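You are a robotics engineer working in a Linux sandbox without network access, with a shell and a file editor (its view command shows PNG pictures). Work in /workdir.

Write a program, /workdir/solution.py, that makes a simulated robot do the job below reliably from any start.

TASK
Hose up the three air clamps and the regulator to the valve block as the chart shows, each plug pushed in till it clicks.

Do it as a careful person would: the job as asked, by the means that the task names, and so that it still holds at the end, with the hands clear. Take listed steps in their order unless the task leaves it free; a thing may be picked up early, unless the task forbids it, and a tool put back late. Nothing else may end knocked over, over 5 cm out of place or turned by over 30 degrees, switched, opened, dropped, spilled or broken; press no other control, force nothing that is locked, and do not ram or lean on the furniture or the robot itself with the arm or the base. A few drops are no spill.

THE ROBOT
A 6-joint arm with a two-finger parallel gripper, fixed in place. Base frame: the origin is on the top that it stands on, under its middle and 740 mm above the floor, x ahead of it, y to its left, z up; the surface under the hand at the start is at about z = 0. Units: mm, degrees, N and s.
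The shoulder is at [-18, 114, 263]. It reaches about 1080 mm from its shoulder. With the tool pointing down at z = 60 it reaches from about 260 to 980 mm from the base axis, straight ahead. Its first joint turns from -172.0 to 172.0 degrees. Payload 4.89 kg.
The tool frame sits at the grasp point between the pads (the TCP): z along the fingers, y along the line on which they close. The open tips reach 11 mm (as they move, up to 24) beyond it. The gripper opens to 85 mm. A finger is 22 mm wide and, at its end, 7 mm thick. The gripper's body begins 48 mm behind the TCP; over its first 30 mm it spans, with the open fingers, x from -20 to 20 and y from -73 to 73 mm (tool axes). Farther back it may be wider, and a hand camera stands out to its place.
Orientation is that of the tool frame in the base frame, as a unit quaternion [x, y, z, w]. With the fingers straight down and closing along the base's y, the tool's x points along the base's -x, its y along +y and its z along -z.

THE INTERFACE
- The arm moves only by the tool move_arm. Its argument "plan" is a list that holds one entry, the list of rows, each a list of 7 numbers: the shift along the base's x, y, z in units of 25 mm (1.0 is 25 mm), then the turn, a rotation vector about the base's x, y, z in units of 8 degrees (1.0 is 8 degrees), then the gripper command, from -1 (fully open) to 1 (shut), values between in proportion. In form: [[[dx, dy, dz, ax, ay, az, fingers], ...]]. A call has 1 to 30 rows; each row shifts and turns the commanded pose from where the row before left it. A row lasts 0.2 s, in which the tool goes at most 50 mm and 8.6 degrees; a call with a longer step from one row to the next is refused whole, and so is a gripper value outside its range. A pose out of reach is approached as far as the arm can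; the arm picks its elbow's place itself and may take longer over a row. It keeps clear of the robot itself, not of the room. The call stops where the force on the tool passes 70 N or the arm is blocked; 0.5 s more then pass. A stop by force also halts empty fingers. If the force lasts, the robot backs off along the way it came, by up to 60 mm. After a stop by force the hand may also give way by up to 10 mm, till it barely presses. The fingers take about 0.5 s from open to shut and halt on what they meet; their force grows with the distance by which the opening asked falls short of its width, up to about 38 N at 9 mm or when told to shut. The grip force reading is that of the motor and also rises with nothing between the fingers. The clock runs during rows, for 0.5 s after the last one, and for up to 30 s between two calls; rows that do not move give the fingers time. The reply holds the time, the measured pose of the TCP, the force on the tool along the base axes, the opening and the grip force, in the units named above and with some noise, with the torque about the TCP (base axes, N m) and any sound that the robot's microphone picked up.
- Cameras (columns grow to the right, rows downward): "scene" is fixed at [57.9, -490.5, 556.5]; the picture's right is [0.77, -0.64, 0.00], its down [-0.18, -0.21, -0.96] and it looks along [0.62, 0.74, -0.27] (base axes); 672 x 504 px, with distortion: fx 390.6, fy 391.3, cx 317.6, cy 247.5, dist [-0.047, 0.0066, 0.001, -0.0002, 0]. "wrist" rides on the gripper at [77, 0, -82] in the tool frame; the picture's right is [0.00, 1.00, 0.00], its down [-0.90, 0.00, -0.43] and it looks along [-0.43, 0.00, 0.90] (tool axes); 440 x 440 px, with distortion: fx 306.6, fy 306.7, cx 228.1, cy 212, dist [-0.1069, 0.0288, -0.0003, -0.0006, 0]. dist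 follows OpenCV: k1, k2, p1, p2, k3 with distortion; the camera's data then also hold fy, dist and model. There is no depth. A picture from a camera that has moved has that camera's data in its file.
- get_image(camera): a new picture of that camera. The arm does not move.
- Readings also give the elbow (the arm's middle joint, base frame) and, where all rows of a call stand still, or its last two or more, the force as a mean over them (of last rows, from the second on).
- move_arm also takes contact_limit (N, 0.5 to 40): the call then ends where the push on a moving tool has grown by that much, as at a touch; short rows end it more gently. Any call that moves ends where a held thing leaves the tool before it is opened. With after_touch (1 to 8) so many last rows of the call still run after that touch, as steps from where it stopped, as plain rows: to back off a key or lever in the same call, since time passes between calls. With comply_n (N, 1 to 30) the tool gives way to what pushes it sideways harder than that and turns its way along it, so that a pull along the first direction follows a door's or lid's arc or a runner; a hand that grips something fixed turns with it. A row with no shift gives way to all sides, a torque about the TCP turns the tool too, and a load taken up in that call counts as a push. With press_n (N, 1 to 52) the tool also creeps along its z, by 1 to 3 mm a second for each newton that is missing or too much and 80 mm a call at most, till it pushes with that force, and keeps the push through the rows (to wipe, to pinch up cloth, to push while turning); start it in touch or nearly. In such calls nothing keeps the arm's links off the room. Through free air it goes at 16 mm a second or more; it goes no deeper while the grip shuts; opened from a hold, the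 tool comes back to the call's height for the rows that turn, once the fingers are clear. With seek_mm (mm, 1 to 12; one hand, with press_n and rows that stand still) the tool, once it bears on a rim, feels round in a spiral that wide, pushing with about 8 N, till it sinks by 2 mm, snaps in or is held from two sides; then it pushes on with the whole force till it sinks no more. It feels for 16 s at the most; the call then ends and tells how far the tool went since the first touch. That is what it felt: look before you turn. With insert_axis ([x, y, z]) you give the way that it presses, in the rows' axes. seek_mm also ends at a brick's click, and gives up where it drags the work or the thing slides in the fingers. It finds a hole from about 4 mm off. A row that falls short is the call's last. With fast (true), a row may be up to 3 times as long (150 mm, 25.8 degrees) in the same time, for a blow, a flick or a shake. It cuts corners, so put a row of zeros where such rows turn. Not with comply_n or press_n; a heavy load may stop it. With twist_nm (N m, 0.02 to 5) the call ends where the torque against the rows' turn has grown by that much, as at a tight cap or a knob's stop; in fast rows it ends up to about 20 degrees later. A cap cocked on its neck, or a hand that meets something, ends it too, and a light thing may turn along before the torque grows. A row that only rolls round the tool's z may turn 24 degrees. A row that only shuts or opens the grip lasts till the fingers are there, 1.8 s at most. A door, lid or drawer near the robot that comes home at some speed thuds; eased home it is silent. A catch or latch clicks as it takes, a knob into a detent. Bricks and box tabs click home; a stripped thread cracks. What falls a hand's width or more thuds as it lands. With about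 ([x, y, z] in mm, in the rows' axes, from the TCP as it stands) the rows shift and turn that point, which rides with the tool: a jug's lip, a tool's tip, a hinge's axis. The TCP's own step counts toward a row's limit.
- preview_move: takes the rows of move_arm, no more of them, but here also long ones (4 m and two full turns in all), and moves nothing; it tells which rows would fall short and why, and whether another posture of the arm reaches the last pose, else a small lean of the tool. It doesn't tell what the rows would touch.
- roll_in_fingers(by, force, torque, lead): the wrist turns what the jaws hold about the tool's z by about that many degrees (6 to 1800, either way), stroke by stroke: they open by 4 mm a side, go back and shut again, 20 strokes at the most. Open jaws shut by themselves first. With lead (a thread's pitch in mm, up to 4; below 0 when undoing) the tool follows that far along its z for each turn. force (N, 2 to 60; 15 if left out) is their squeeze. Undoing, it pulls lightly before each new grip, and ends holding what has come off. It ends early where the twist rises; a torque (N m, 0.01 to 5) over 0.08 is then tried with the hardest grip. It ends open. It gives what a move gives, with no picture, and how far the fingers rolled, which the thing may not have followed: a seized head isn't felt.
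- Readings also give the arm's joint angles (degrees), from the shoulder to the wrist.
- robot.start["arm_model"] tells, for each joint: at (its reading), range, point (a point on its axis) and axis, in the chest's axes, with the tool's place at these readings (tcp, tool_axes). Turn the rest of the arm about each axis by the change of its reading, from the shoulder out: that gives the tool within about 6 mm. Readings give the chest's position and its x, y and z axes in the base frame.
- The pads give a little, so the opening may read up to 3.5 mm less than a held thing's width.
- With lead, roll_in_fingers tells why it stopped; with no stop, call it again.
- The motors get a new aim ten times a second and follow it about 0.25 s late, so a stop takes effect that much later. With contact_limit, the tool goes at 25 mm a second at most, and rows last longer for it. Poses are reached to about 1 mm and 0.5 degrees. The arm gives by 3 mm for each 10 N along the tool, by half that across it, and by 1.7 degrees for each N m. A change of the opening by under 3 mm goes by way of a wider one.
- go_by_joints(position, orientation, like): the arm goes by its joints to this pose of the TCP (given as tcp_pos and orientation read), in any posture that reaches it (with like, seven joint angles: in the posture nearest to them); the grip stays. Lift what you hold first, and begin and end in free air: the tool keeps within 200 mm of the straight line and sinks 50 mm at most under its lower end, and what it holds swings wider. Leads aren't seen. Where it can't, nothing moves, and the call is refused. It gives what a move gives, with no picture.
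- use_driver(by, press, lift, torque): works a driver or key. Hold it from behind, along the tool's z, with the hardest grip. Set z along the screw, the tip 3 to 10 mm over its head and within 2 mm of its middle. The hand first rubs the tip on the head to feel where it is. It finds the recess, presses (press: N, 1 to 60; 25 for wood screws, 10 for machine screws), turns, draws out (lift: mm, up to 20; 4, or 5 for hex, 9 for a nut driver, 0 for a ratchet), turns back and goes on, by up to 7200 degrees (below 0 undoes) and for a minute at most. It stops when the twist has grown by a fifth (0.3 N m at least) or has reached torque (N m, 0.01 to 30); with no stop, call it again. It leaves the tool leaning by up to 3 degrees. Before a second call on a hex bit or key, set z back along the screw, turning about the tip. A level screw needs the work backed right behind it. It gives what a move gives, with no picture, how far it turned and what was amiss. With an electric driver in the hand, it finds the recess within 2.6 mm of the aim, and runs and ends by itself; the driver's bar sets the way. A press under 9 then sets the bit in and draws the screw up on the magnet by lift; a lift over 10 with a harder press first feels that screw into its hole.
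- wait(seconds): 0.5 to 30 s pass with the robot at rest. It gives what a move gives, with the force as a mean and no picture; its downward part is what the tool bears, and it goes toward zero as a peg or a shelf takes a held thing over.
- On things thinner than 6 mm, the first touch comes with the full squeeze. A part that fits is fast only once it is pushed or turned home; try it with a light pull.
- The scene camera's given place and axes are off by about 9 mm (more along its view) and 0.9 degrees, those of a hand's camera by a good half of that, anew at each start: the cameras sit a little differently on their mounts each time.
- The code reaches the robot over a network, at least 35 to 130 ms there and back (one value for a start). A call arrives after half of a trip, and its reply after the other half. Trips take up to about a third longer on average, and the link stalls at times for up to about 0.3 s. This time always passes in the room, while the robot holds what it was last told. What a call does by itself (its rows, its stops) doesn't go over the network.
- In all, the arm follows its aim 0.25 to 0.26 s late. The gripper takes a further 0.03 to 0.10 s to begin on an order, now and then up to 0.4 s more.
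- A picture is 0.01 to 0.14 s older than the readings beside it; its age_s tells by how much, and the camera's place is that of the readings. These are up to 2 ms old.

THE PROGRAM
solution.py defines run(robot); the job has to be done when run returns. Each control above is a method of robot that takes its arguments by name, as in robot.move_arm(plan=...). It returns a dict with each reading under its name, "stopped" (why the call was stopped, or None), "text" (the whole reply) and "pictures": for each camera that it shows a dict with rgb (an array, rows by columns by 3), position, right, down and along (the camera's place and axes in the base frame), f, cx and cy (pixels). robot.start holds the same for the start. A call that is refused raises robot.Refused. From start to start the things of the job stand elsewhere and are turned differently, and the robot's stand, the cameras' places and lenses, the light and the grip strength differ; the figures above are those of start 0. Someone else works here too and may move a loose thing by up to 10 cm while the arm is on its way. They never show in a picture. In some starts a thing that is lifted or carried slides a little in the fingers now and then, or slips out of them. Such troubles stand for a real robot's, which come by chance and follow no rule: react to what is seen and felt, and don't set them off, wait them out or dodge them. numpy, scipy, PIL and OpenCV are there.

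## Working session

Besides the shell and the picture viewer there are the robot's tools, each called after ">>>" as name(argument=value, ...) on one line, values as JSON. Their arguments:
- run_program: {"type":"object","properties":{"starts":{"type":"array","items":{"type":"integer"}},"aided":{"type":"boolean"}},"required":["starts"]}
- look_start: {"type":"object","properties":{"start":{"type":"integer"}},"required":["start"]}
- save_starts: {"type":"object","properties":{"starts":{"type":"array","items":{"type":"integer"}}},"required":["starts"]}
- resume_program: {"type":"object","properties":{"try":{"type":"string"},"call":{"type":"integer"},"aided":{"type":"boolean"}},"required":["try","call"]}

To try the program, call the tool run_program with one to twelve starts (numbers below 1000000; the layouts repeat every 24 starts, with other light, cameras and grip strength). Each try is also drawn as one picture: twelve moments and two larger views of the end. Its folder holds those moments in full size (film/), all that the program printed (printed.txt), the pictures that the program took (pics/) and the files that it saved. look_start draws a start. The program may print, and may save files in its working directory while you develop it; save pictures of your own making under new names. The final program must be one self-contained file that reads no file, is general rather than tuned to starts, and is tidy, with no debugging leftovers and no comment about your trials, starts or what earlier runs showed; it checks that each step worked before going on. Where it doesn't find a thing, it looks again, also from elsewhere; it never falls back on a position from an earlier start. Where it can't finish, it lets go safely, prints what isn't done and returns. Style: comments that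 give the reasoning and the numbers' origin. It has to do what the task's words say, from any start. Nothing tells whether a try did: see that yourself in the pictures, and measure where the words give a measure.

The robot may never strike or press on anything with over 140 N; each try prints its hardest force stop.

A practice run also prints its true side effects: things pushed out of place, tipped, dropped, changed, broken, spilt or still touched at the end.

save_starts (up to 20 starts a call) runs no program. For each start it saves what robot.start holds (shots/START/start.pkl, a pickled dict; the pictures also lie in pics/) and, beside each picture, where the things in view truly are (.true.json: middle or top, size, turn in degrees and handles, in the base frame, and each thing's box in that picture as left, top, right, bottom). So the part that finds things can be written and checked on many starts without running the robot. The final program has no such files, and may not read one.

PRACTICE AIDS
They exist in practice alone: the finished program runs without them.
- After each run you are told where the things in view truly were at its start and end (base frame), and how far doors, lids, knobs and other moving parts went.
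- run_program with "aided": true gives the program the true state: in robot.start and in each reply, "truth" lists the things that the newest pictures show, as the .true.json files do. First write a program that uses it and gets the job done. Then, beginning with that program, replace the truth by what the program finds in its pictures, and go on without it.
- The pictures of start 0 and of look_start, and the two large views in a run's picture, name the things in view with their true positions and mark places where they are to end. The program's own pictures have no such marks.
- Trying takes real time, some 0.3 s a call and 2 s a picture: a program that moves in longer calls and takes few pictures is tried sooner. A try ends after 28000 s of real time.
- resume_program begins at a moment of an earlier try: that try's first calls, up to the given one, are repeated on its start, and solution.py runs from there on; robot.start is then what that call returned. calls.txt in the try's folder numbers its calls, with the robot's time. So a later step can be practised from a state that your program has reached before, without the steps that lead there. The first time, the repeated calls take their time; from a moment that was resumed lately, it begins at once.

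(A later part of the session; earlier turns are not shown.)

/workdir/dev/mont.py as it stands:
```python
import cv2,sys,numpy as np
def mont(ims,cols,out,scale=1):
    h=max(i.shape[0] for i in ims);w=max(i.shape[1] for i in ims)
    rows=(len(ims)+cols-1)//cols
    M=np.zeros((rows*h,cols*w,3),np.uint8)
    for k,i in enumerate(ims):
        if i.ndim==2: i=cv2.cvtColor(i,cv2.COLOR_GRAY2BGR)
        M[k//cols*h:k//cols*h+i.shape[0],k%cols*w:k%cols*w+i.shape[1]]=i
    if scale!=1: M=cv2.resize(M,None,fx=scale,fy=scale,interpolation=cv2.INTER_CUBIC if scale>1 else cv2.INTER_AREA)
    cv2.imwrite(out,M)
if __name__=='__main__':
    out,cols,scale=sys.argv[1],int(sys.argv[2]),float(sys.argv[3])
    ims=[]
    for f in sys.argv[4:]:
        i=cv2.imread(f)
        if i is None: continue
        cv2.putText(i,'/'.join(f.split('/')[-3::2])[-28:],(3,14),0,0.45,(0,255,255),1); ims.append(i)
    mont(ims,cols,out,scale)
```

View /workdir/dev/m1.png

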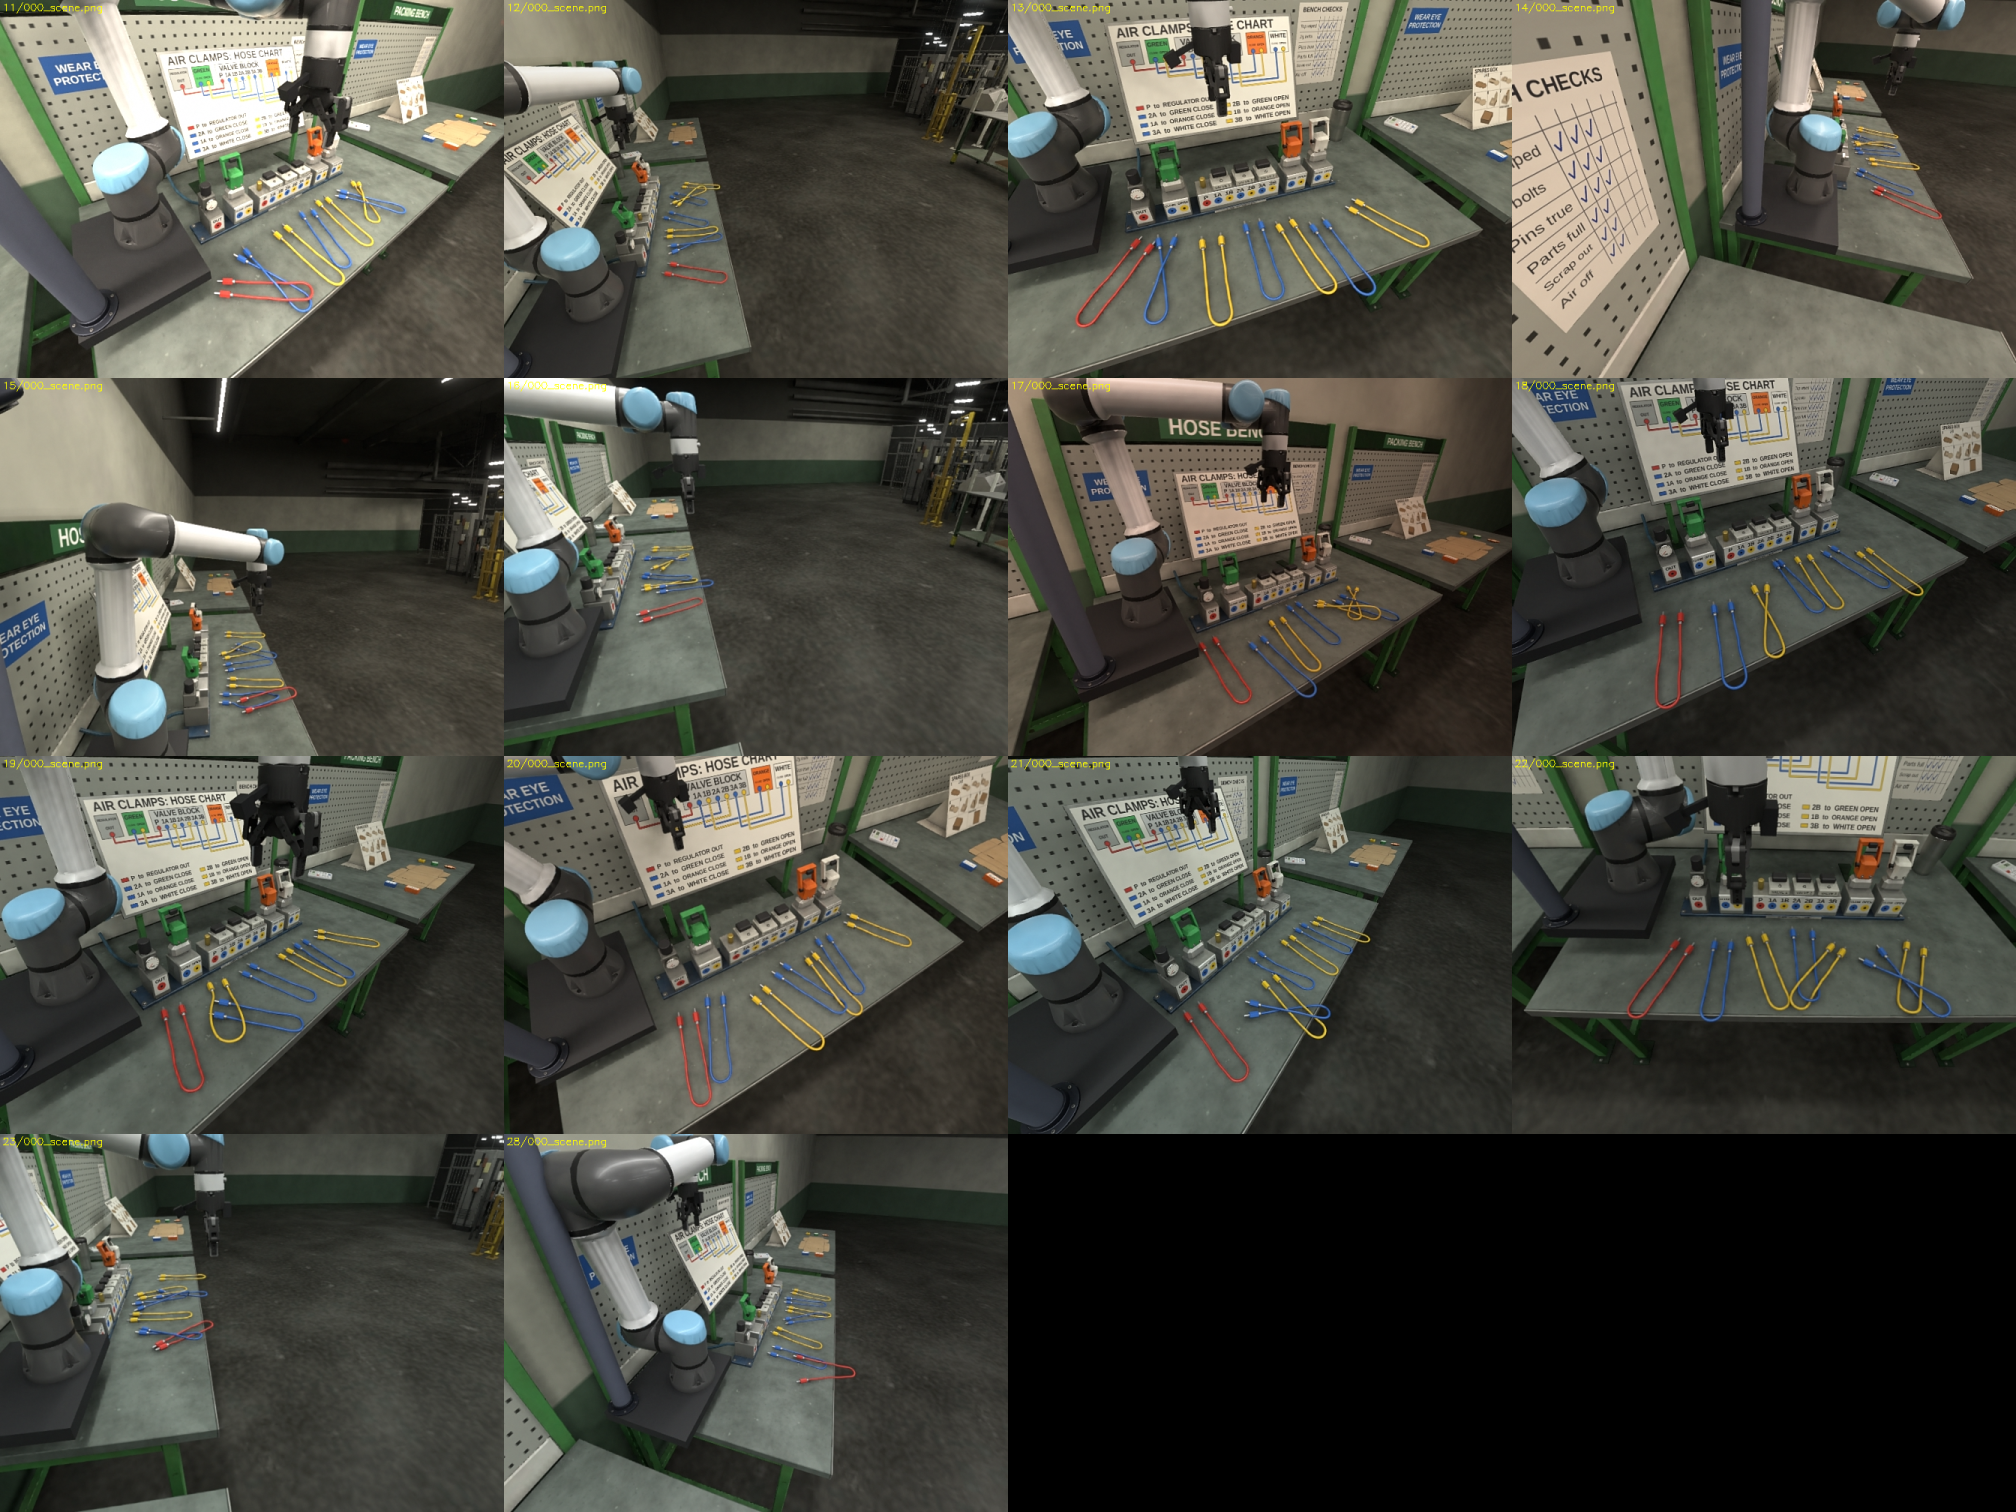

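View /workdir/dev/m2.png

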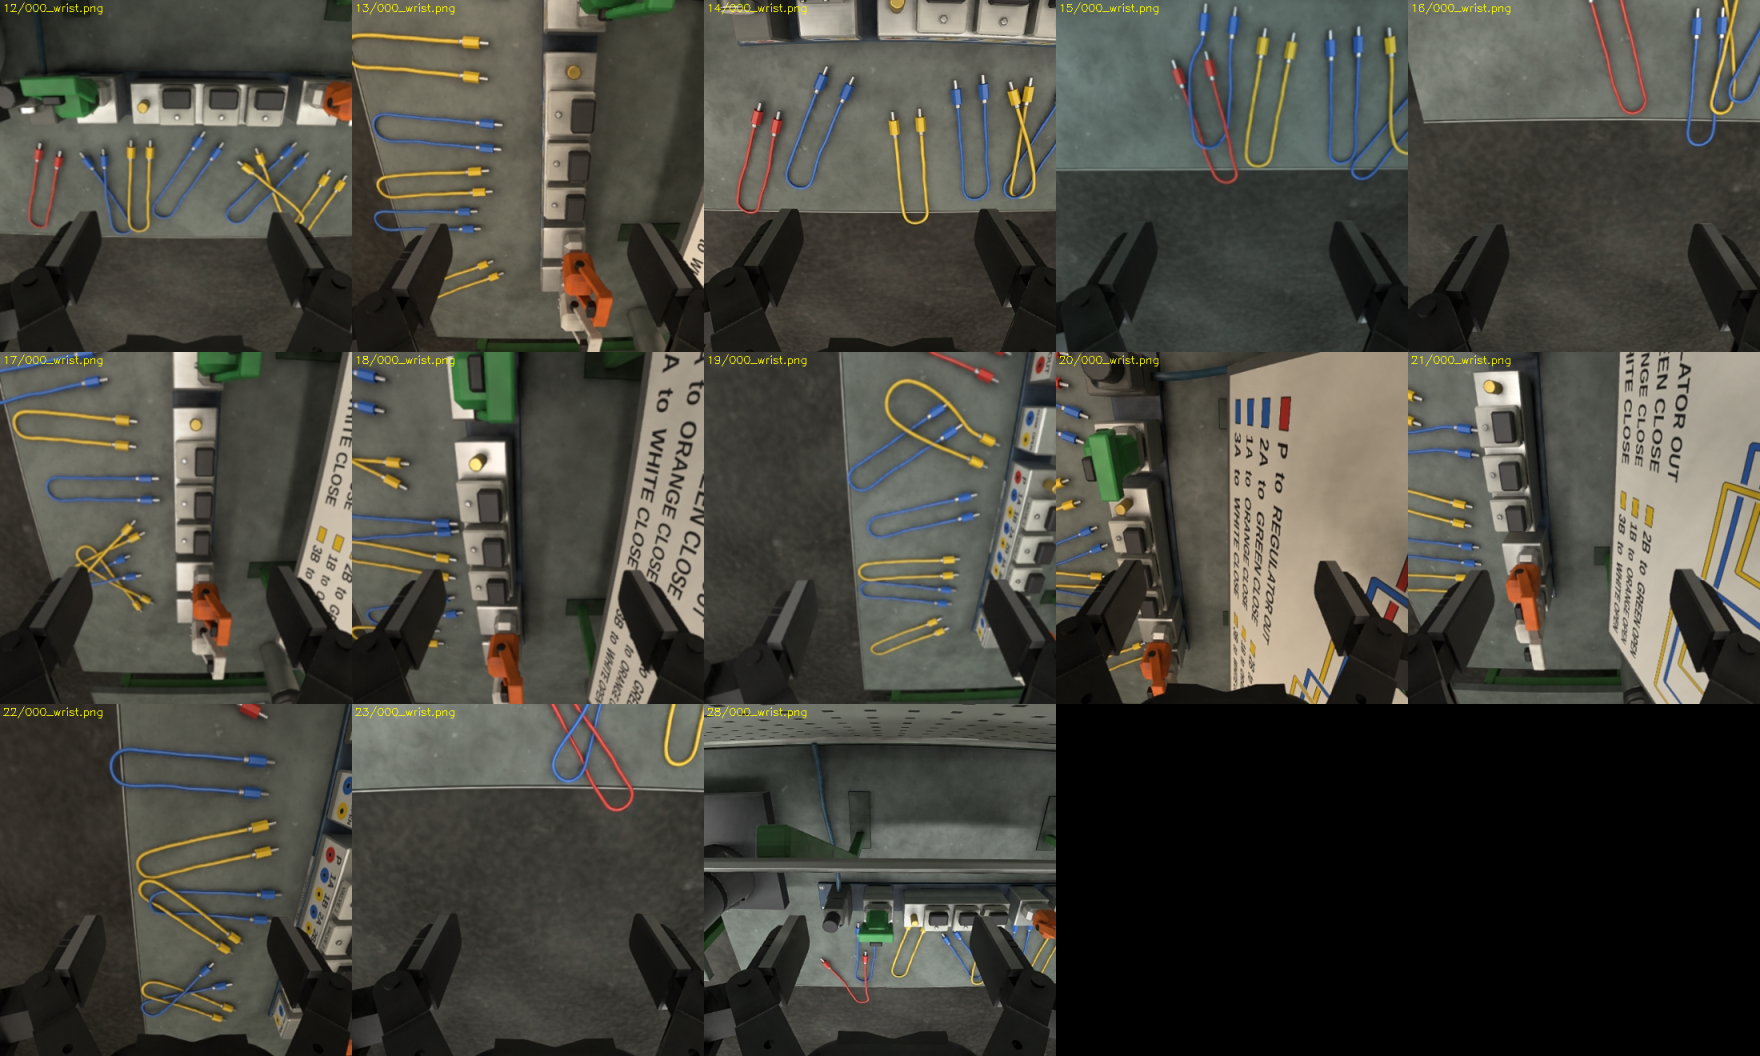

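View /workdir/dev/z.png

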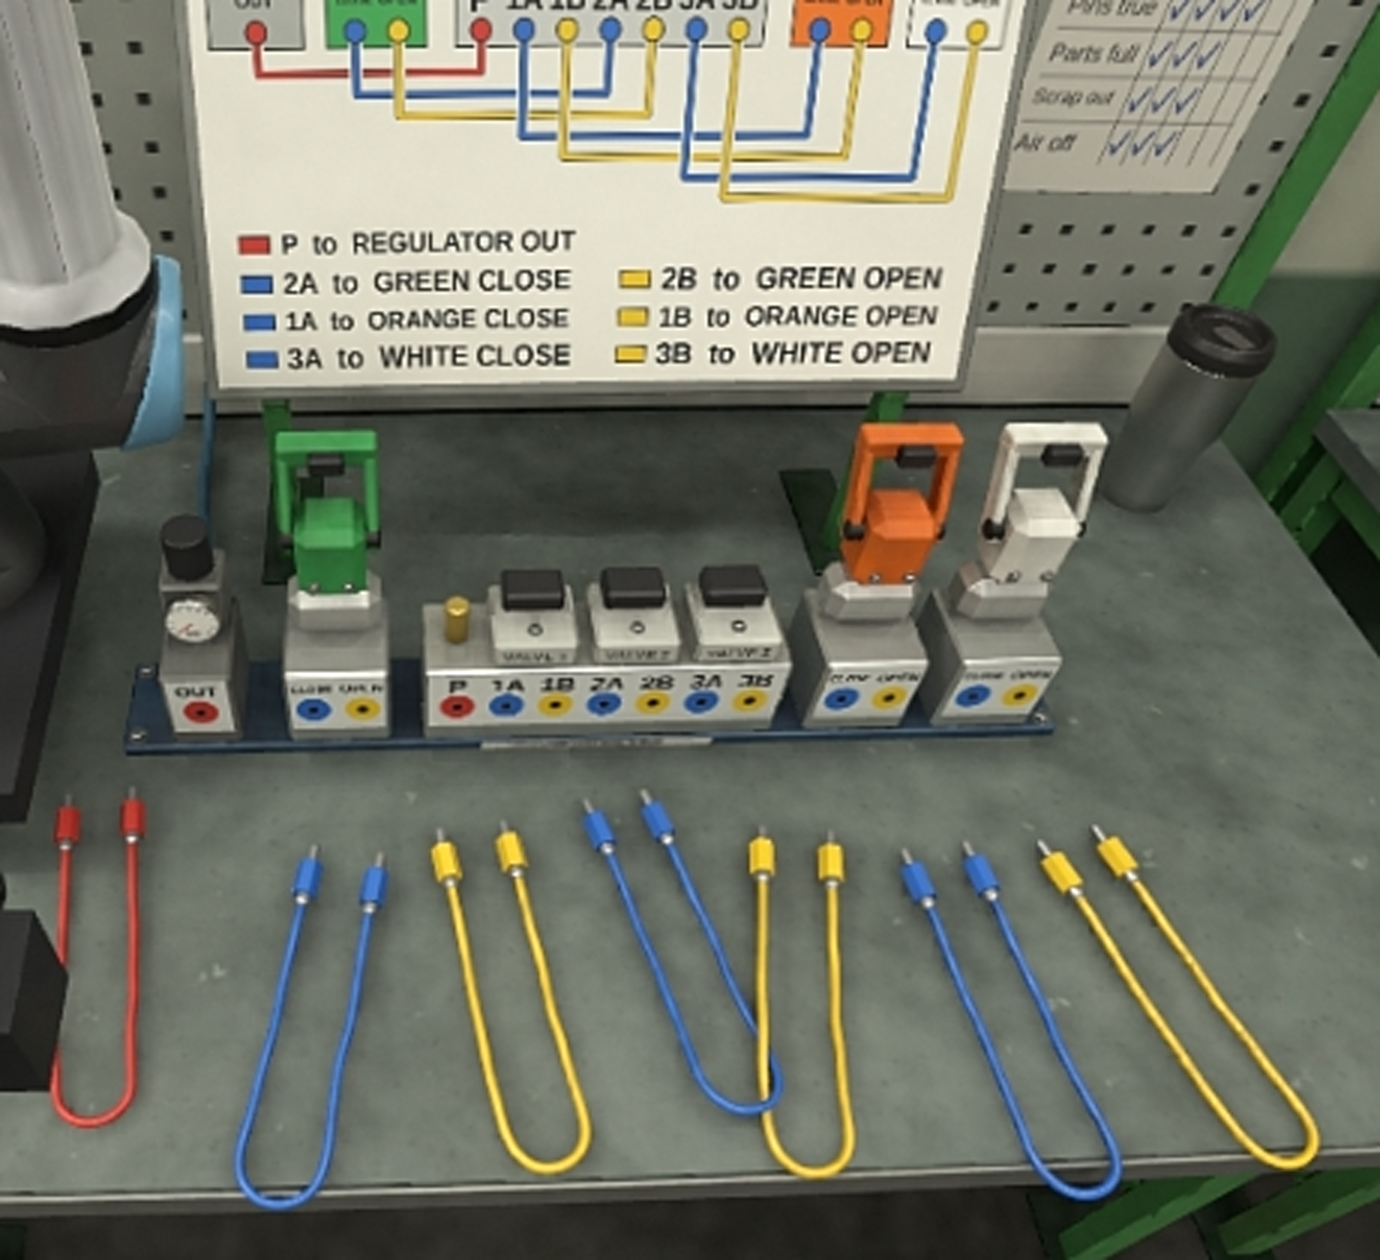

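```bash
cd /workdir; cat > solution.py <<'E'
import numpy as np, os, sys, time, pickle
from scipy.spatial.transform import Rotation as Rot

def pose(r): return np.array(r['tcp_pos'],float), Rot.from_quat(r['orientation'])
def orient(yaw, tilt):
    n=np.array([np.cos(np.radians(yaw)),np.sin(np.radians(yaw)),0]); up=np.array([0,0,1.])
    t=np.radians(tilt)
    z=n*np.sin(t)-up*np.cos(t); x=-n*np.cos(t)-up*np.sin(t)
    return Rot.from_matrix(np.c_[x,np.cross(z,x),z])
class A:
    def __init__(s,robot): s.r=robot; s.last=robot.start; s.g=-1
    def go(s,p,R,g=None,step=45,**kw):
        if g is not None: s.g=g
        p0,R0=pose(s.last); d=np.array(p)-p0; w=(R*R0.inv()).as_rotvec(degrees=True)
        n=int(max(1,np.ceil(np.linalg.norm(d)/step),np.ceil(np.linalg.norm(w)/8)))
        rows=[list(d/n/25)+list(w/n/8)+[s.g]]*n
        while rows:
            t=time.time()
            s.last=s.r.move_arm(plan=[rows[:30]],**kw); rows=rows[30:]
            print('go',np.round(p,1),round(time.time()-t,1),s.last['text'].replace('\n',' | '), list(s.last.get('pictures',{}).keys()))
    def pic(s,c='wrist'):
        t=time.time(); r=s.r.get_image(camera=c); print('pic',round(time.time()-t,1),r.keys()); return r
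def run(robot):
    print(os.getcwd(), [m for m in dir(robot) if not m.startswith('_')])
    a=A(robot)
    a.go([300,-300,330],orient(90,-20)); a.pic()
    a.go([550,-300,330],orient(90,-20)); a.pic()
    a.go([450,-150,330],orient(90,45)); a.pic()
    for x in (260,400,550,700):
        a.go([x,-190,100],orient(90,20),g=0.3); a.pic()
    a.go([700,-150,60],orient(90,20)); a.pic(); a.pic('scene')
    a.go([400,-150,60],orient(90,20)); a.pic(); a.pic('scene')
E
```

```text
(no output)
```

>>> run_program(starts=[6], aided=true)

```text
start 6: the program ran to its end; ended at 18 s after 20 calls; force stops 0; side effects: none; picture: runs/004_start6/film.png
truly, at the start (base frame, mm): red air hose middle [195.0, -299.0, 4.0]; red hose plug middle [158.0, -176.0, 8.0], turned 6.0 degrees; red hose plug middle [204.0, -171.0, 8.0], turned 6.0 degrees; blue air hose middle [334.0, -353.0, 4.0]; blue hose plug middle [334.0, -224.0, 8.0], turned -10.0 degrees; blue hose plug middle [380.0, -232.0, 8.0], turned -10.0 degrees; yellow air hose middle [471.0, -336.0, 4.0]; yellow hose plug middle [430.0, -214.0, 8.0], turned 8.0 degrees; yellow hose plug middle [476.0, -207.0, 8.0], turned 8.0 degrees; blue air hose middle [591.0, -310.0, 7.0]; blue hose plug middle [540.0, -190.0, 8.0], turned 14.0 degrees; blue hose plug middle [584.0, -183.0, 8.0], turned 14.0 degrees; yellow air hose middle [654.0, -344.0, 6.0]; yellow hose plug middle [654.0, -217.0, 8.0], turned -12.0 degrees; yellow hose plug middle [703.0, -223.0, 8.0], turned -12.0 degrees; blue air hose middle [796.0, -364.0, 4.0]
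truly, at the end (base frame, mm): red air hose middle [195.0, -299.0, 4.0]; red hose plug middle [158.0, -176.0, 8.0], turned 6.0 degrees; red hose plug middle [204.0, -171.0, 8.0], turned 6.0 degrees; blue air hose middle [334.0, -353.0, 4.0]; blue hose plug middle [334.0, -224.0, 8.0], turned -10.0 degrees; blue hose plug middle [380.0, -232.0, 8.0], turned -10.0 degrees; yellow air hose middle [471.0, -336.0, 4.0]; yellow hose plug middle [430.0, -214.0, 8.0], turned 8.0 degrees; yellow hose plug middle [476.0, -207.0, 8.0], turned 8.0 degrees; blue air hose middle [591.0, -310.0, 7.0]; blue hose plug middle [540.0, -190.0, 8.0], turned 14.0 degrees; blue hose plug middle [584.0, -183.0, 8.0], turned 14.0 degrees; yellow air hose middle [654.0, -344.0, 6.0]; yellow hose plug middle [654.0, -217.0, 8.0], turned -12.0 degrees; yellow hose plug middle [703.0, -223.0, 8.0], turned -12.0 degrees; blue air hose middle [796.0, -364.0, 4.0]
, -20.0] | chest position: [-0.0, 0.1, 263.0] | chest axes: [[1.0, 0.0, 0.0], [0.0, 1.0, 0.0], [0.0, 0.0, 1.0]] []
pic 1.5 dict_keys(['stopped', 'text', 'taken', 'truth', 'pictures'])
go [ 550 -190  100] 1.0 clock: 12.3 | tcp_pos: [550.7, -191.1, 98.5] | orientation: [-0.696, 0.697, 0.12, 0.123] | ft_force: [-1.0, 0.1, -0.4] | wrist_torque: [0.03, 0.0, -0.01] | opening: 30.0 | grasp_force: 0.1 | joint angles: [-43.0, 26.3, 0.0, 112.3, 125.1, 75.5, -134.6] | elbow: [203.3, -127.9, 644.8] | joints allow a turn about the tool's z of: [310.0, -40.0] | chest position: [-0.0, 0.1, 263.0] | chest axes: [[1.0, 0.0001, 0.0], [-0.0001, 1.0, 0.0], [0.0, 0.0, 1.0]] []
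pic 1.5 dict_keys(['stopped', 'text', 'taken', 'truth', 'pictures'])
go [ 700 -190  100] 1.4 clock: 14.4 | tcp_pos: [700.9, -190.9, 99.4] | orientation: [-0.696, 0.698, 0.12, 0.124] | ft_force: [-0.8, 0.3, 0.4] | wrist_torque: [0.01, -0.01, 0.01] | opening: 30.0 | grasp_force: 0.1 | joint angles: [-34.2, 40.3, 0.0, 87.6, 116.7, 73.5, -125.7] | elbow: [293.5, -148.7, 588.0] | joints allow a turn about the tool's z of: [300.0, -50.0] | chest position: [-0.0, 0.1, 263.0] | chest axes: [[1.0, 0.0, 0.0], [0.0, 1.0, 0.0], [0.0, 0.0, 1.0]] []
pic 2.2 dict_keys(['stopped', 'text', 'taken', 'truth', 'pictures'])
go [ 700 -150   60] 0.9 clock: 15.4 | tcp_pos: [699.6, -149.6, 58.0] | orientation: [0.699, -0.694, -0.124, -0.119] | ft_force: [0.8, 0.0, 0.2] | wrist_torque: [-0.03, 0.03, 0.01] | opening: 30.0 | grasp_force: 0.0 | joint angles: [-31.2, 42.6, 0.0, 91.2, 122.8, 73.4, -123.2] | elbow: [309.2, -141.9, 576.2] | joints allow a turn about the tool's z of: [290.0, -50.0] | chest position: [-0.0, 0.1, 263.0] | chest axes: [[1.0, 0.0, 0.0], [0.0, 1.0, 0.0], [0.0, 0.0, 1.0]] []
pic 1.5 dict_keys(['stopped', 'text', 'taken', 'truth', 'pictures'])
pic 2.0 dict_keys(['stopped', 'text', 'taken', 'truth', 'pictures'])
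go [ 400 -150   60] 2.1 clock: 18.2 | tcp_pos: [400.9, -147.9, 64.1] | orientation: [-0.695, 0.697, 0.124, 0.127] | ft_force: [-0.8, 0.7, 0.4] | wrist_torque: [0.02, -0.02, 0.0] | opening: 30.0 | grasp_force: 0.0 | joint angles: [-53.3, 16.4, 0.0, 137.4, 137.3, 77.8, -144.8] | elbow: [136.1, -93.0, 673.6] | joints allow a turn about the tool's z of: [320.0, -30.0] | chest position: [-0.0, 0.1, 263.0] | chest axes: [[1.0, 0.0, 0.0], [0.0, 1.0, 0.0], [0.0, 0.0, 1.0]] []
pic 1.4 dict_keys(['stopped', 'text', 'taken', 'truth', 'pictures'])
pic 2.1 dict_keys(['stopped', 'text', 'taken', 'truth', 'pictures'])
```

```bash
cd /workdir; ls runs/004_start6 runs/004_start6/pics; head -c 3500 runs/004_start6/printed.txt; cat runs/004_start6/calls.txt | head -30;  python3 dev/mont.py dev/m1.png 3 1.4 runs/004_start6/pics/*wrist.png
```

```text
runs/004_start6:
calls.txt
film
film.png
pics
printed.txt
solution.py

runs/004_start6/pics:
000_scene.json
000_scene.png
000_wrist.json
000_wrist.png
002_wrist.json
002_wrist.png
004_wrist.json
004_wrist.png
007_wrist.json
007_wrist.png
009_wrist.json
009_wrist.png
011_wrist.json
011_wrist.png
013_wrist.json
013_wrist.png
016_wrist.json
016_wrist.png
018_wrist.json
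018_wrist.png
019_scene.json
019_scene.png
021_wrist.json
021_wrist.png
022_scene.json
022_scene.png
/workdir/runs/004_start6 ['Refused', 'start']
go [ 300 -300  330] 2.3 clock: 3.0 | tcp_pos: [300.5, -299.5, 331.3] | orientation: [-0.696, 0.696, -0.124, -0.124] | ft_force: [0.2, -0.1, 0.7] | wrist_torque: [0.0, -0.06, 0.03] | opening: 85.0 | grasp_force: 0.0 | joint angles: [-66.5, -24.0, 0.0, 132.5, 127.2, 97.9, -157.8] | elbow: [-1.3, 159.4, 649.4] | joints allow a turn about the tool's z of: [330.0, -10.0] | chest position: [-0.0, 0.1, 263.0] | chest axes: [[1.0, 0.0, 0.0], [0.0, 1.0, 0.0], [0.0, 0.0, 1.0]] []
pic 1.7 dict_keys(['stopped', 'text', 'taken', 'truth', 'pictures'])
go [ 550 -300  330] 1.2 clock: 4.9 | tcp_pos: [548.4, -301.4, 327.5] | orientation: [-0.696, 0.697, -0.123, -0.123] | ft_force: [0.3, 0.1, 0.4] | wrist_torque: [-0.02, -0.02, -0.01] | opening: 85.0 | grasp_force: 0.0 | joint angles: [-38.6, 8.0, 0.0, 104.7, 125.5, 105.5, -130.3] | elbow: [109.6, -32.2, 681.8] | joints allow a turn about the tool's z of: [300.0, -40.0] | chest position: [0.1, 0.1, 263.0] | chest axes: [[1.0, 0.0, 0.0], [0.0, 1.0, 0.0], [0.0, 0.0, 1.0]] []
pic 1.4 dict_keys(['stopped', 'text', 'taken', 'truth', 'pictures'])
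go [ 450 -150  330] 1.8 clock: 7.3 | tcp_pos: [453.2, -150.8, 331.6] | orientation: [0.654, -0.653, -0.268, -0.272] | ft_force: [0.5, 0.8, 0.1] | wrist_torque: [0.0, -0.03, -0.01] | opening: 85.0 | grasp_force: 0.0 | joint angles: [-54.6, 5.2, 0.0, 102.7, 68.9, 65.7, -153.4] | elbow: [89.3, -26.5, 685.4] | joints allow a turn about the tool's z of: [320.0, -20.0] | chest position: [-0.0, 0.1, 263.0] | chest axes: [[1.0, 0.0, 0.0], [0.0, 1.0, 0.0], [0.0, 0.0, 1.0]] []
pic 2.3 dict_keys(['stopped', 'text', 'taken', 'truth', 'pictures'])
go [ 260 -190  100] 1.3 clock: 9.3 | tcp_pos: [258.9, -191.4, 101.8] | orientation: [-0.694, 0.698, 0.129, 0.125] | ft_force: [-1.1, -0.8, 0.1] | wrist_torque: [0.0, -0.01, 0.0] | opening: 30.0 | grasp_force: 0.1 | joint angles: [-77.3, 0.2, 0.0, 145.8, 125.7, 85.8, -167.8] | elbow: [69.4, 1.0, 688.0] | joints allow a turn about the tool's z of: [340.0, 0.0] | chest position: [-0.0, 0.1, 263.0] | chest axes: [[1.0, 0.0, 0.0], [0.0, 1.0, 0.0], [0.0, 0.0, 1.0]] []
pic 1.4 dict_keys(['stopped', 'text', 'taken', 'truth', 'pictures'])
go [ 400 -190  100] 1.2 clock: 10.7 | tcp_pos: [398.4, -187.1, 100.8] | orientation: [0.699, -0.694, -0.125, -0.119] | ft_force: [-0.1, 0.4, 0.6] | wrist_torque: [0.04, 0.0, -0.02] | opening: 30.0 | grasp_force: 0.0 | joint angles: [-56.4, 12.4, 0.0, 132.4, 127.8, 79.5, -148.3] | elbow: [113.5, -69.9, 678.9] | joints allow a turn about the tool's z of: [320.0, -20.0] | chest position: [-0.0, 0.1, 263.0] | chest axes: [[1.0, 0.0, 0.0], [0.0, 1.0, 0.0], [0.0, 0.0, 1.0]] []
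pic 1.5 dict_keys(['stopped', 'text', 'taken', 'truth', 'pictures'])
go [ 550 -190  100] 1.0 clock: 12.3 | tcp_pos: [550.7, -191.1, 98.5] | orientation: [-0.696, 0.697, 0.12, 0.123] | ft_force: [-1.0, 0.1, -0.4] | wrist_torque: [0.03, 0.0, -0.01] | opening: 30.0 | grasp_force: 0.1 | joint angles: [-43.0, 26.3, 0.0, 112.3, 125.1, 75.5, -134.6] | elbow: [203.3, -127.9, 644.8] | joints allow a turn about the tool's z of: [310.0, -40.0] | chest position: [-0.0, 0.1, 263.0] | chest axes: [[1.0, 0.0001, 0.0], [-0.0001, 1.0, 0.0], [0.0, 0.0, 1.0]] []
pic 1.5 dict_keys(['stopped', 'text', 'taken', 'truth', 'pictures'])
go [ 700 -190  100] 1.4 clock: 14.4 | tcp_pos: [700.9, -190.9, 99.4] | orientation: [-0.696, 0.698, 0.12, 0.124] | ft_force: [-0.8, 0.3, 0.4] | wrist_torque: [0.01, -0.01, 0.01] | opening: 30.01 3.0 s move_arm
2 3.0 s get_image
3 4.9 s move_arm
4 5.0 s get_image
5 7.3 s move_arm
6 7.3 s get_image
7 9.3 s move_arm
8 9.3 s get_image
9 10.7 s move_arm
10 10.8 s get_image
11 12.3 s move_arm
12 12.3 s get_image
13 14.4 s move_arm
14 14.4 s get_image
15 15.4 s move_arm
16 15.4 s get_image
17 15.5 s get_image
18 18.2 s move_arm
19 18.2 s get_image
20 18.3 s get_image
```

View /workdir/dev/m1.png

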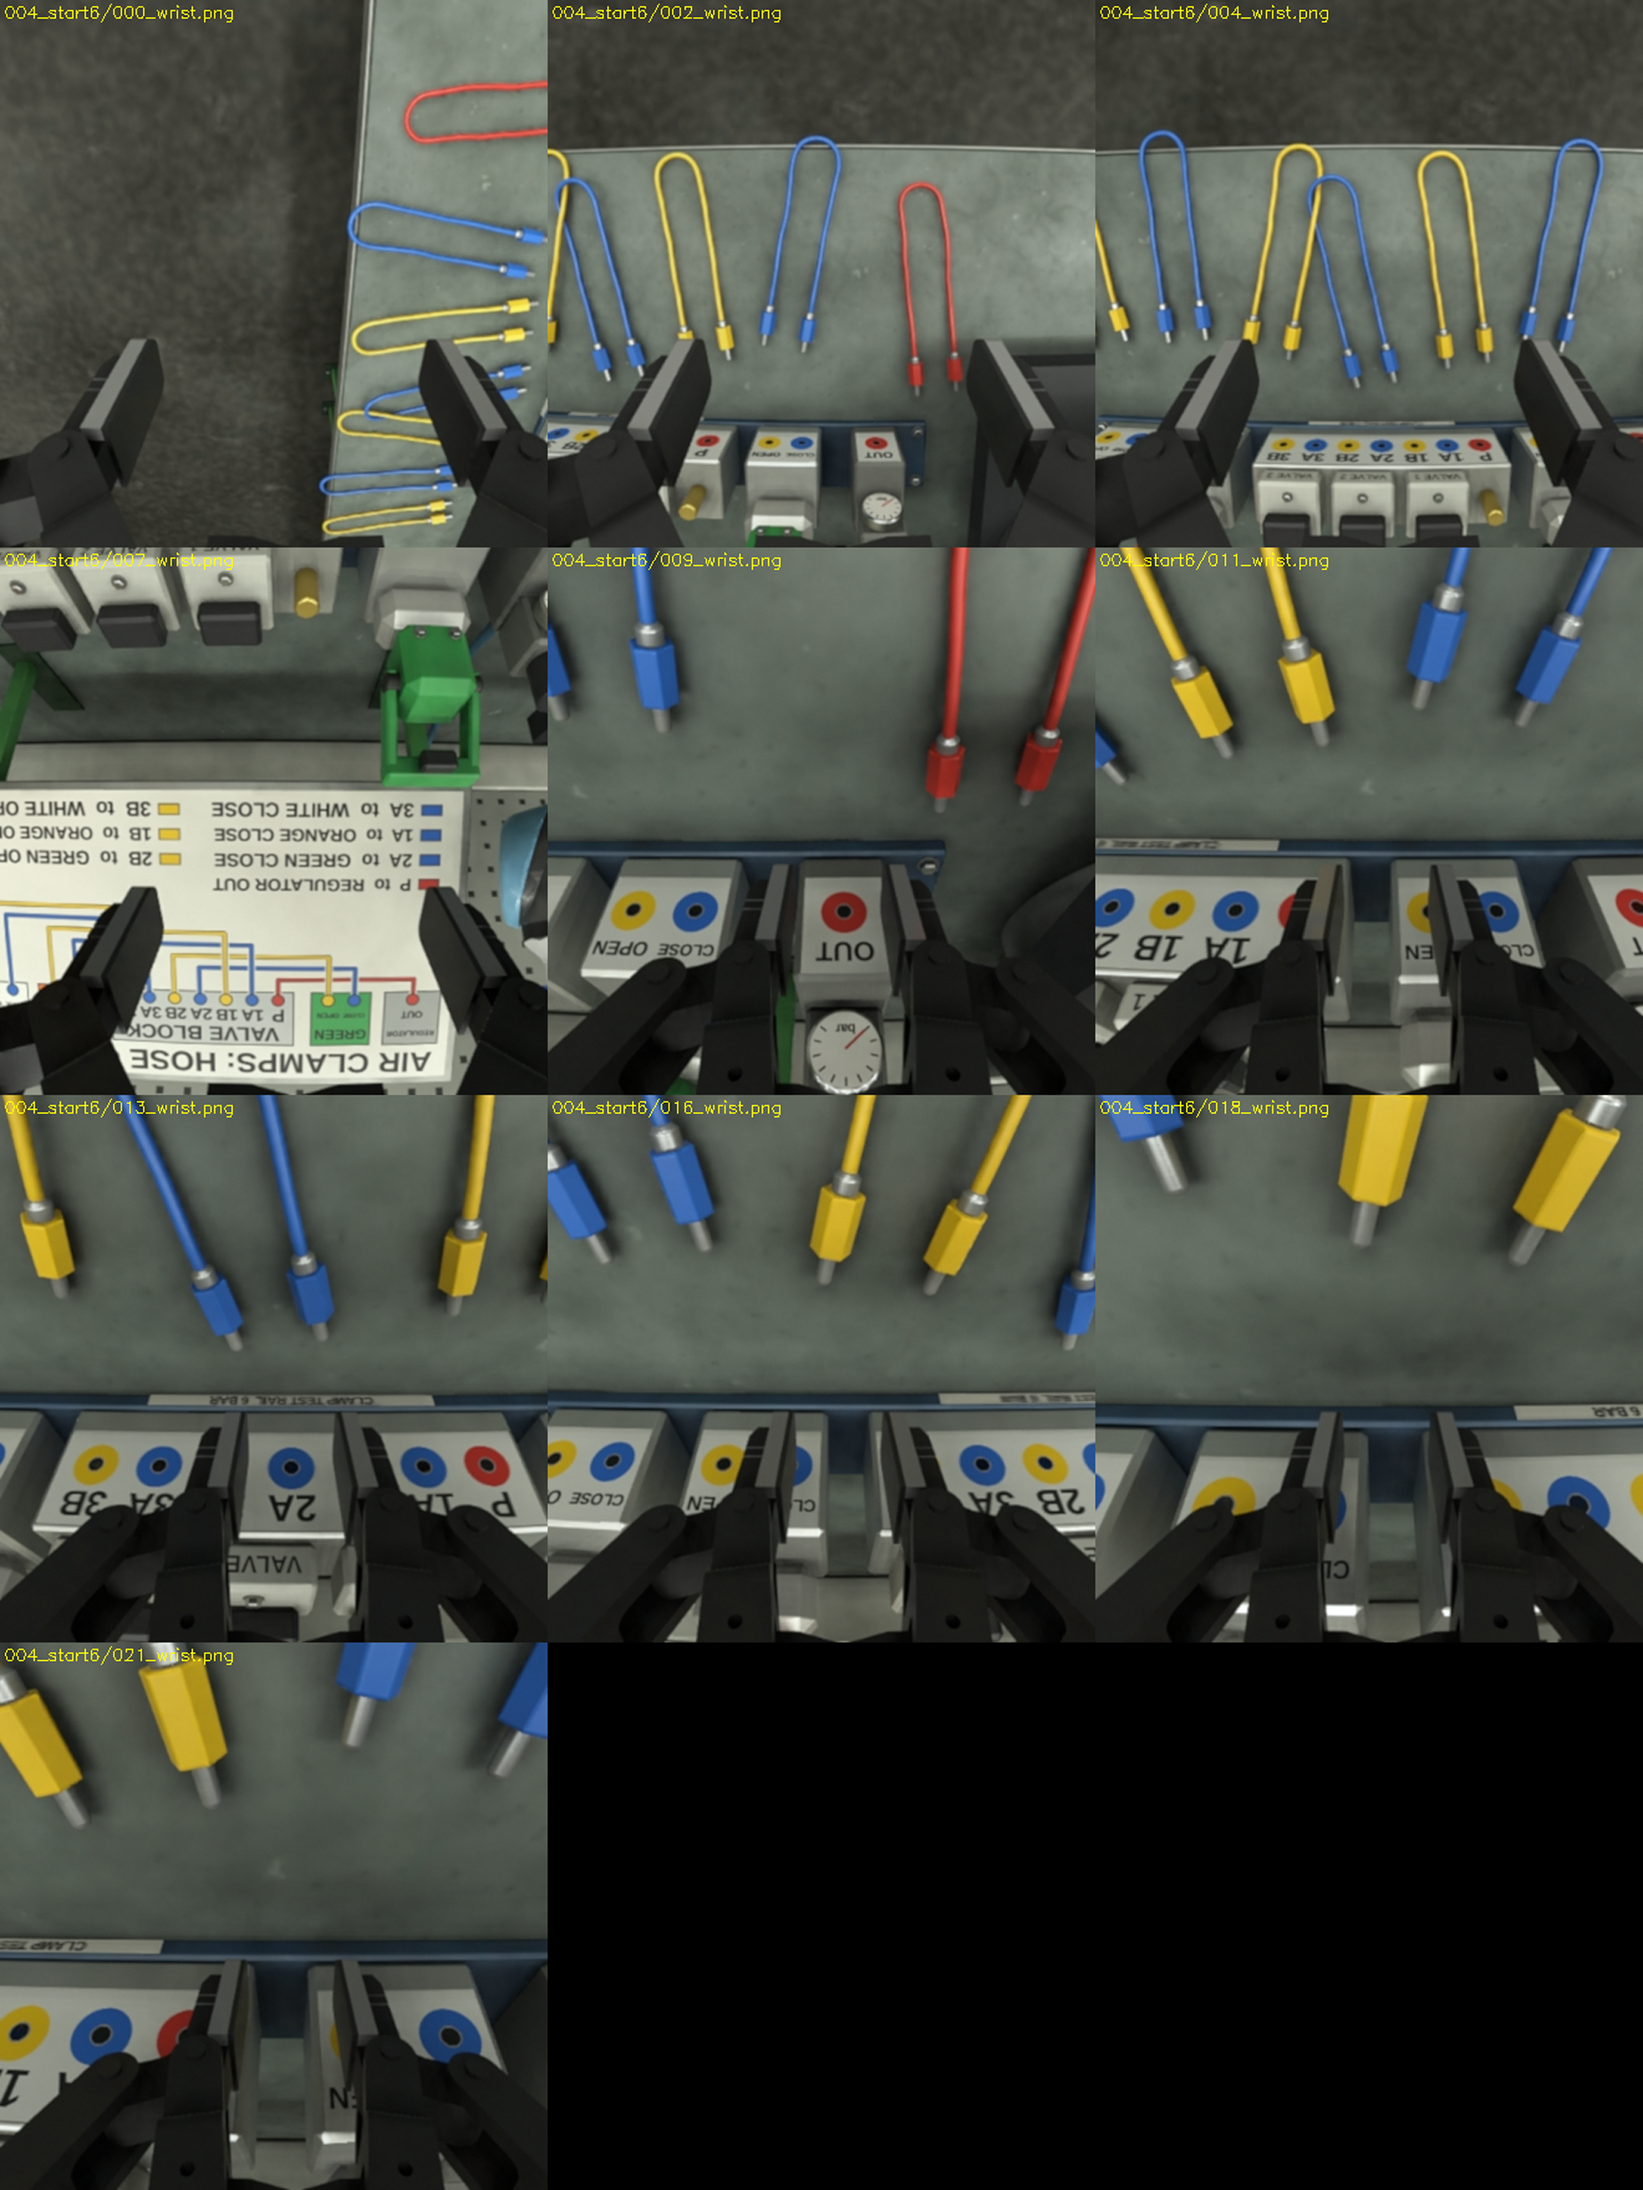

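```bash
cd /workdir; cat > dev/lib0.py <<'E'
import numpy as np, os, sys, time, pickle
from scipy.spatial.transform import Rotation as Rot
np.set_printoptions(precision=2,suppress=True,linewidth=200)
def pose(r): return np.array(r['tcp_pos'],float), Rot.from_quat(r['orientation'])
def orient(yaw, tilt):
    n=np.array([np.cos(np.radians(yaw)),np.sin(np.radians(yaw)),0]); up=np.array([0,0,1.])
    t=np.radians(tilt)
    z=n*np.sin(t)-up*np.cos(t); x=n*np.cos(t)+up*np.sin(t)
    return Rot.from_matrix(np.c_[x,np.cross(z,x),z])
class A:
    def __init__(s,robot): s.r=robot; s.last=robot.start; s.g=-1; s.log=[]
    def show(s,tag,p=None,R=None):
        r=s.last; p0,R0=pose(r)
        extra=[l for l in r['text'].split('\n') if l.split(':')[0] not in ('clock','tcp_pos','orientation','ft_force','wrist_torque','opening','grasp_force','joint angles','elbow','chest position','chest axes',"joints allow a turn about the tool's z of")]
        print(tag,r['clock'],p0,'err',None if p is None else (p0-p),None if R is None else (R0*R.inv()).as_rotvec(degrees=True),'F',r['ft_force'],'T',r['wrist_torque'],'op',r['opening'],r['grasp_force'],r['stopped'],extra)
    def go(s,p,R,g=None,step=45,hold=0,**kw):
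        if g is not None: s.g=g
        p0,R0=pose(s.last); d=np.array(p)-p0; w=(R*R0.inv()).as_rotvec(degrees=True)
        n=int(max(1,np.ceil(np.linalg.norm(d)/step),np.ceil(np.linalg.norm(w)/8)))
        rows=[list(d/n/25)+list(w/n/8)+[s.g]]*n+[[0]*6+[s.g]]*hold
        while rows:
            s.last=s.r.move_arm(plan=[rows[:30]],**kw); rows=rows[30:]
            s.show('go',np.array(p),R)
    def still(s,n=1,g=None,**kw):
        if g is not None: s.g=g
        s.last=s.r.move_arm(plan=[[[0]*6+[s.g]]*n],**kw); s.show('still')
    def pic(s,c='wrist'):
        r=s.r.get_image(camera=c); s.log.append((dict(s.last),r)); return r
    def save(s): pickle.dump(s.log,open('log.pkl','wb'))
E
cat > solution.py <<'E'
import sys; sys.path.insert(0,'/workdir/dev')
from lib0 import *
def run(robot):
    a=A(robot)
    a.go([300,-300,330],orient(90,25)); a.still(); a.still(); a.last=robot.wait(seconds=1); a.show('w'); r=a.pic(); print(r['text'],r['taken'])
    a.go([650,-300,330],orient(90,25),hold=2); a.still(); a.pic()
    for x,yaw,t,y,z in [(300,90,45,-200,80),(450,90,45,-200,80),(600,90,45,-200,80),(750,90,45,-200,80),(700,60,50,-220,100),(650,120,35,-250,100),(550,130,60,-220,70),(400,50,60,-220,70),(450,90,70,-220,70),(450,90,30,-260,150)]:
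        a.go([x,y,z],orient(yaw,t),hold=2); a.still(); a.pic()
    a.pic('scene')
    a.go([450,-200,60],orient(90,45),hold=2)
    for g in (0,0.3,0.6,1):
        a.still(3,g); a.pic()
    a.pic('scene')
    for d in (1,1,1,-1,-1,-1,0.5,0.5,-0.5,-0.5):
        p,R=pose(a.last); a.go(p+[d,d,d],orient(90,45))
    a.save()
E
```

```text
(no output)
```

>>> run_program(starts=[6], aided=true)

```text
start 6: the program ran to its end; ended at 54 s after 59 calls; force stops 0; side effects: none; picture: runs/005_start6/film.png
truly, at the start (base frame, mm): red air hose middle [195.0, -299.0, 4.0]; red hose plug middle [158.0, -176.0, 8.0], turned 6.0 degrees; red hose plug middle [204.0, -171.0, 8.0], turned 6.0 degrees; blue air hose middle [334.0, -353.0, 4.0]; blue hose plug middle [334.0, -224.0, 8.0], turned -10.0 degrees; blue hose plug middle [380.0, -232.0, 8.0], turned -10.0 degrees; yellow air hose middle [471.0, -336.0, 4.0]; yellow hose plug middle [430.0, -214.0, 8.0], turned 8.0 degrees; yellow hose plug middle [476.0, -207.0, 8.0], turned 8.0 degrees; blue air hose middle [591.0, -310.0, 7.0]; blue hose plug middle [540.0, -190.0, 8.0], turned 14.0 degrees; blue hose plug middle [584.0, -183.0, 8.0], turned 14.0 degrees; yellow air hose middle [654.0, -344.0, 6.0]; yellow hose plug middle [654.0, -217.0, 8.0], turned -12.0 degrees; yellow hose plug middle [703.0, -223.0, 8.0], turned -12.0 degrees; blue air hose middle [796.0, -364.0, 4.0]
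truly, at the end (base frame, mm): red air hose middle [195.0, -299.0, 4.0]; blue air hose middle [334.0, -353.0, 4.0]; blue hose plug middle [334.0, -224.0, 8.0], turned -10.0 degrees; blue hose plug middle [380.0, -232.0, 8.0], turned -10.0 degrees; yellow air hose middle [471.0, -336.0, 4.0]; yellow hose plug middle [430.0, -214.0, 8.0], turned 8.0 degrees; yellow hose plug middle [476.0, -207.0, 8.0], turned 8.0 degrees; blue air hose middle [591.0, -310.0, 7.0]; blue hose plug middle [540.0, -190.0, 8.0], turned 14.0 degrees; blue hose plug middle [584.0, -183.0, 8.0], turned 14.0 degrees; yellow air hose middle [654.0, -344.0, 6.0]; yellow hose plug middle [654.0, -217.0, 8.0], turned -12.0 degrees; yellow hose plug middle [703.0, -223.0, 8.0], turned -12.0 degrees; blue air hose middle [796.0, -364.0, 4.0]; blue hose plug middle [760.0, -240.0, 8.0], turned 6.0 degrees; blue hose plug middle [806.0, -235.0, 8.0], turned 6.0 degrees
ll 36.1 [ 449.  -218.4   70.8] err None None F [0.5, -0.3, 0.7] T [-0.04, 0.02, -0.01] op 85.0 0.1 None ['mean force: [0.12, -0.02, -0.11]']
go 38.0 [ 450.8 -260.8  149.4] err [ 0.8 -0.8 -0.6] [ 0.33  0.22 -0.19] F [-0.8, 0.4, -0.6] T [0.0, 0.03, 0.0] op 85.0 0.0 None ['mean force: [-0.1, -0.02, 0.24]']
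still 38.8 [ 450.8 -260.8  149.4] err None None F [0.1, -0.4, 0.1] T [0.03, 0.01, 0.0] op 85.0 0.0 None ['mean force: [0.26, -0.28, 0.21]']
go 40.4 [ 450.7 -199.1   60.5] err [0.7 0.9 0.5] [-0.21 -0.14  0.12] F [0.2, -0.2, 0.5] T [0.03, 0.01, 0.01] op 85.0 0.0 None ['mean force: [0.34, 0.53, -0.52]']
still 41.8 [ 450.6 -199.1   60.5] err None None F [-0.1, 0.7, 0.2] T [0.0, 0.02, 0.03] op 42.4 0.0 None ['mean force: [0.21, -0.12, 0.18]']
still 43.2 [ 450.6 -199.1   60.5] err None None F [0.0, 0.2, -0.6] T [-0.02, 0.02, -0.02] op 30.2 0.0 None ['mean force: [-0.01, 0.28, -0.21]']
still 44.6 [ 450.6 -199.1   60.4] err None None F [0.3, -0.1, 0.0] T [-0.02, 0.02, 0.01] op 17.4 0.0 None ['mean force: [0.09, -0.22, -0.05]']
still 46.0 [ 450.6 -199.1   60.4] err None None F [-0.9, -0.1, 0.2] T [-0.03, 0.03, -0.01] op 0.0 32.1 None ['mean force: [-0.16, 0.25, 0.17]']
go 46.8 [ 451.8 -199.    61.2] err [ 0.2 -0.9 -0.2] [-0.21 -0.14  0.12] F [0.7, -0.6, -0.2] T [0.05, 0.01, 0.01] op 0.0 31.3 None []
go 47.6 [ 451.8 -198.3   62.5] err [-1.  -0.3  0.3] [0.15 0.22 0.09] F [-0.1, 0.4, 0.4] T [0.0, 0.0, -0.04] op 0.0 31.8 None []
go 48.3 [ 452.7 -197.3   63.6] err [-0.1  0.   0.1] [0.15 0.22 0.09] F [0.0, -0.2, -0.3] T [-0.01, -0.03, 0.0] op 0.0 31.7 None []
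go 49.1 [ 451.5 -198.3   62.5] err [-0.2  0.  -0.1] [ 0.18 -0.17  0.19] F [0.0, -0.8, -0.5] T [-0.01, -0.01, 0.03] op 0.0 31.7 None []
go 49.8 [ 450.2 -198.7   61.3] err [-0.3  0.6 -0.2] [-0.28 -0.24 -0.27] F [-0.3, -0.2, -0.6] T [-0.03, -0.02, 0.0] op 0.0 31.8 None []
go 50.5 [ 449.8 -199.8   60.3] err [ 0.6 -0.1  0. ] [ 0.    0.29 -0.06] F [-0.3, 0.2, -0.2] T [-0.04, 0.0, 0.0] op 0.0 32.0 None []
go 51.3 [ 450.  -200.    61.3] err [-0.3 -0.7  0.5] [ 0.08  0.21 -0.09] F [-0.5, 0.3, -0.4] T [-0.02, 0.01, 0.02] op 0.0 31.6 None []
go 52.0 [ 449.9 -199.9   61.2] err [-0.6 -0.4 -0.6] [ 0.   -0.22 -0.09] F [-0.3, 0.4, -0.3] T [0.02, -0.03, 0.02] op 0.0 31.8 None []
go 52.8 [ 449.9 -200.    61.2] err [0.5 0.4 0.5] [ 0.   -0.22 -0.09] F [-1.0, 0.3, 0.1] T [0.01, 0.02, 0.02] op 0.0 31.2 None []
go 53.5 [ 449.1 -199.8   60.1] err [-0.3  0.7 -0.6] [0.   0.25 0.45] F [-0.4, -1.0, -0.3] T [0.0, -0.01, 0.01] op 0.0 31.6 None []
```

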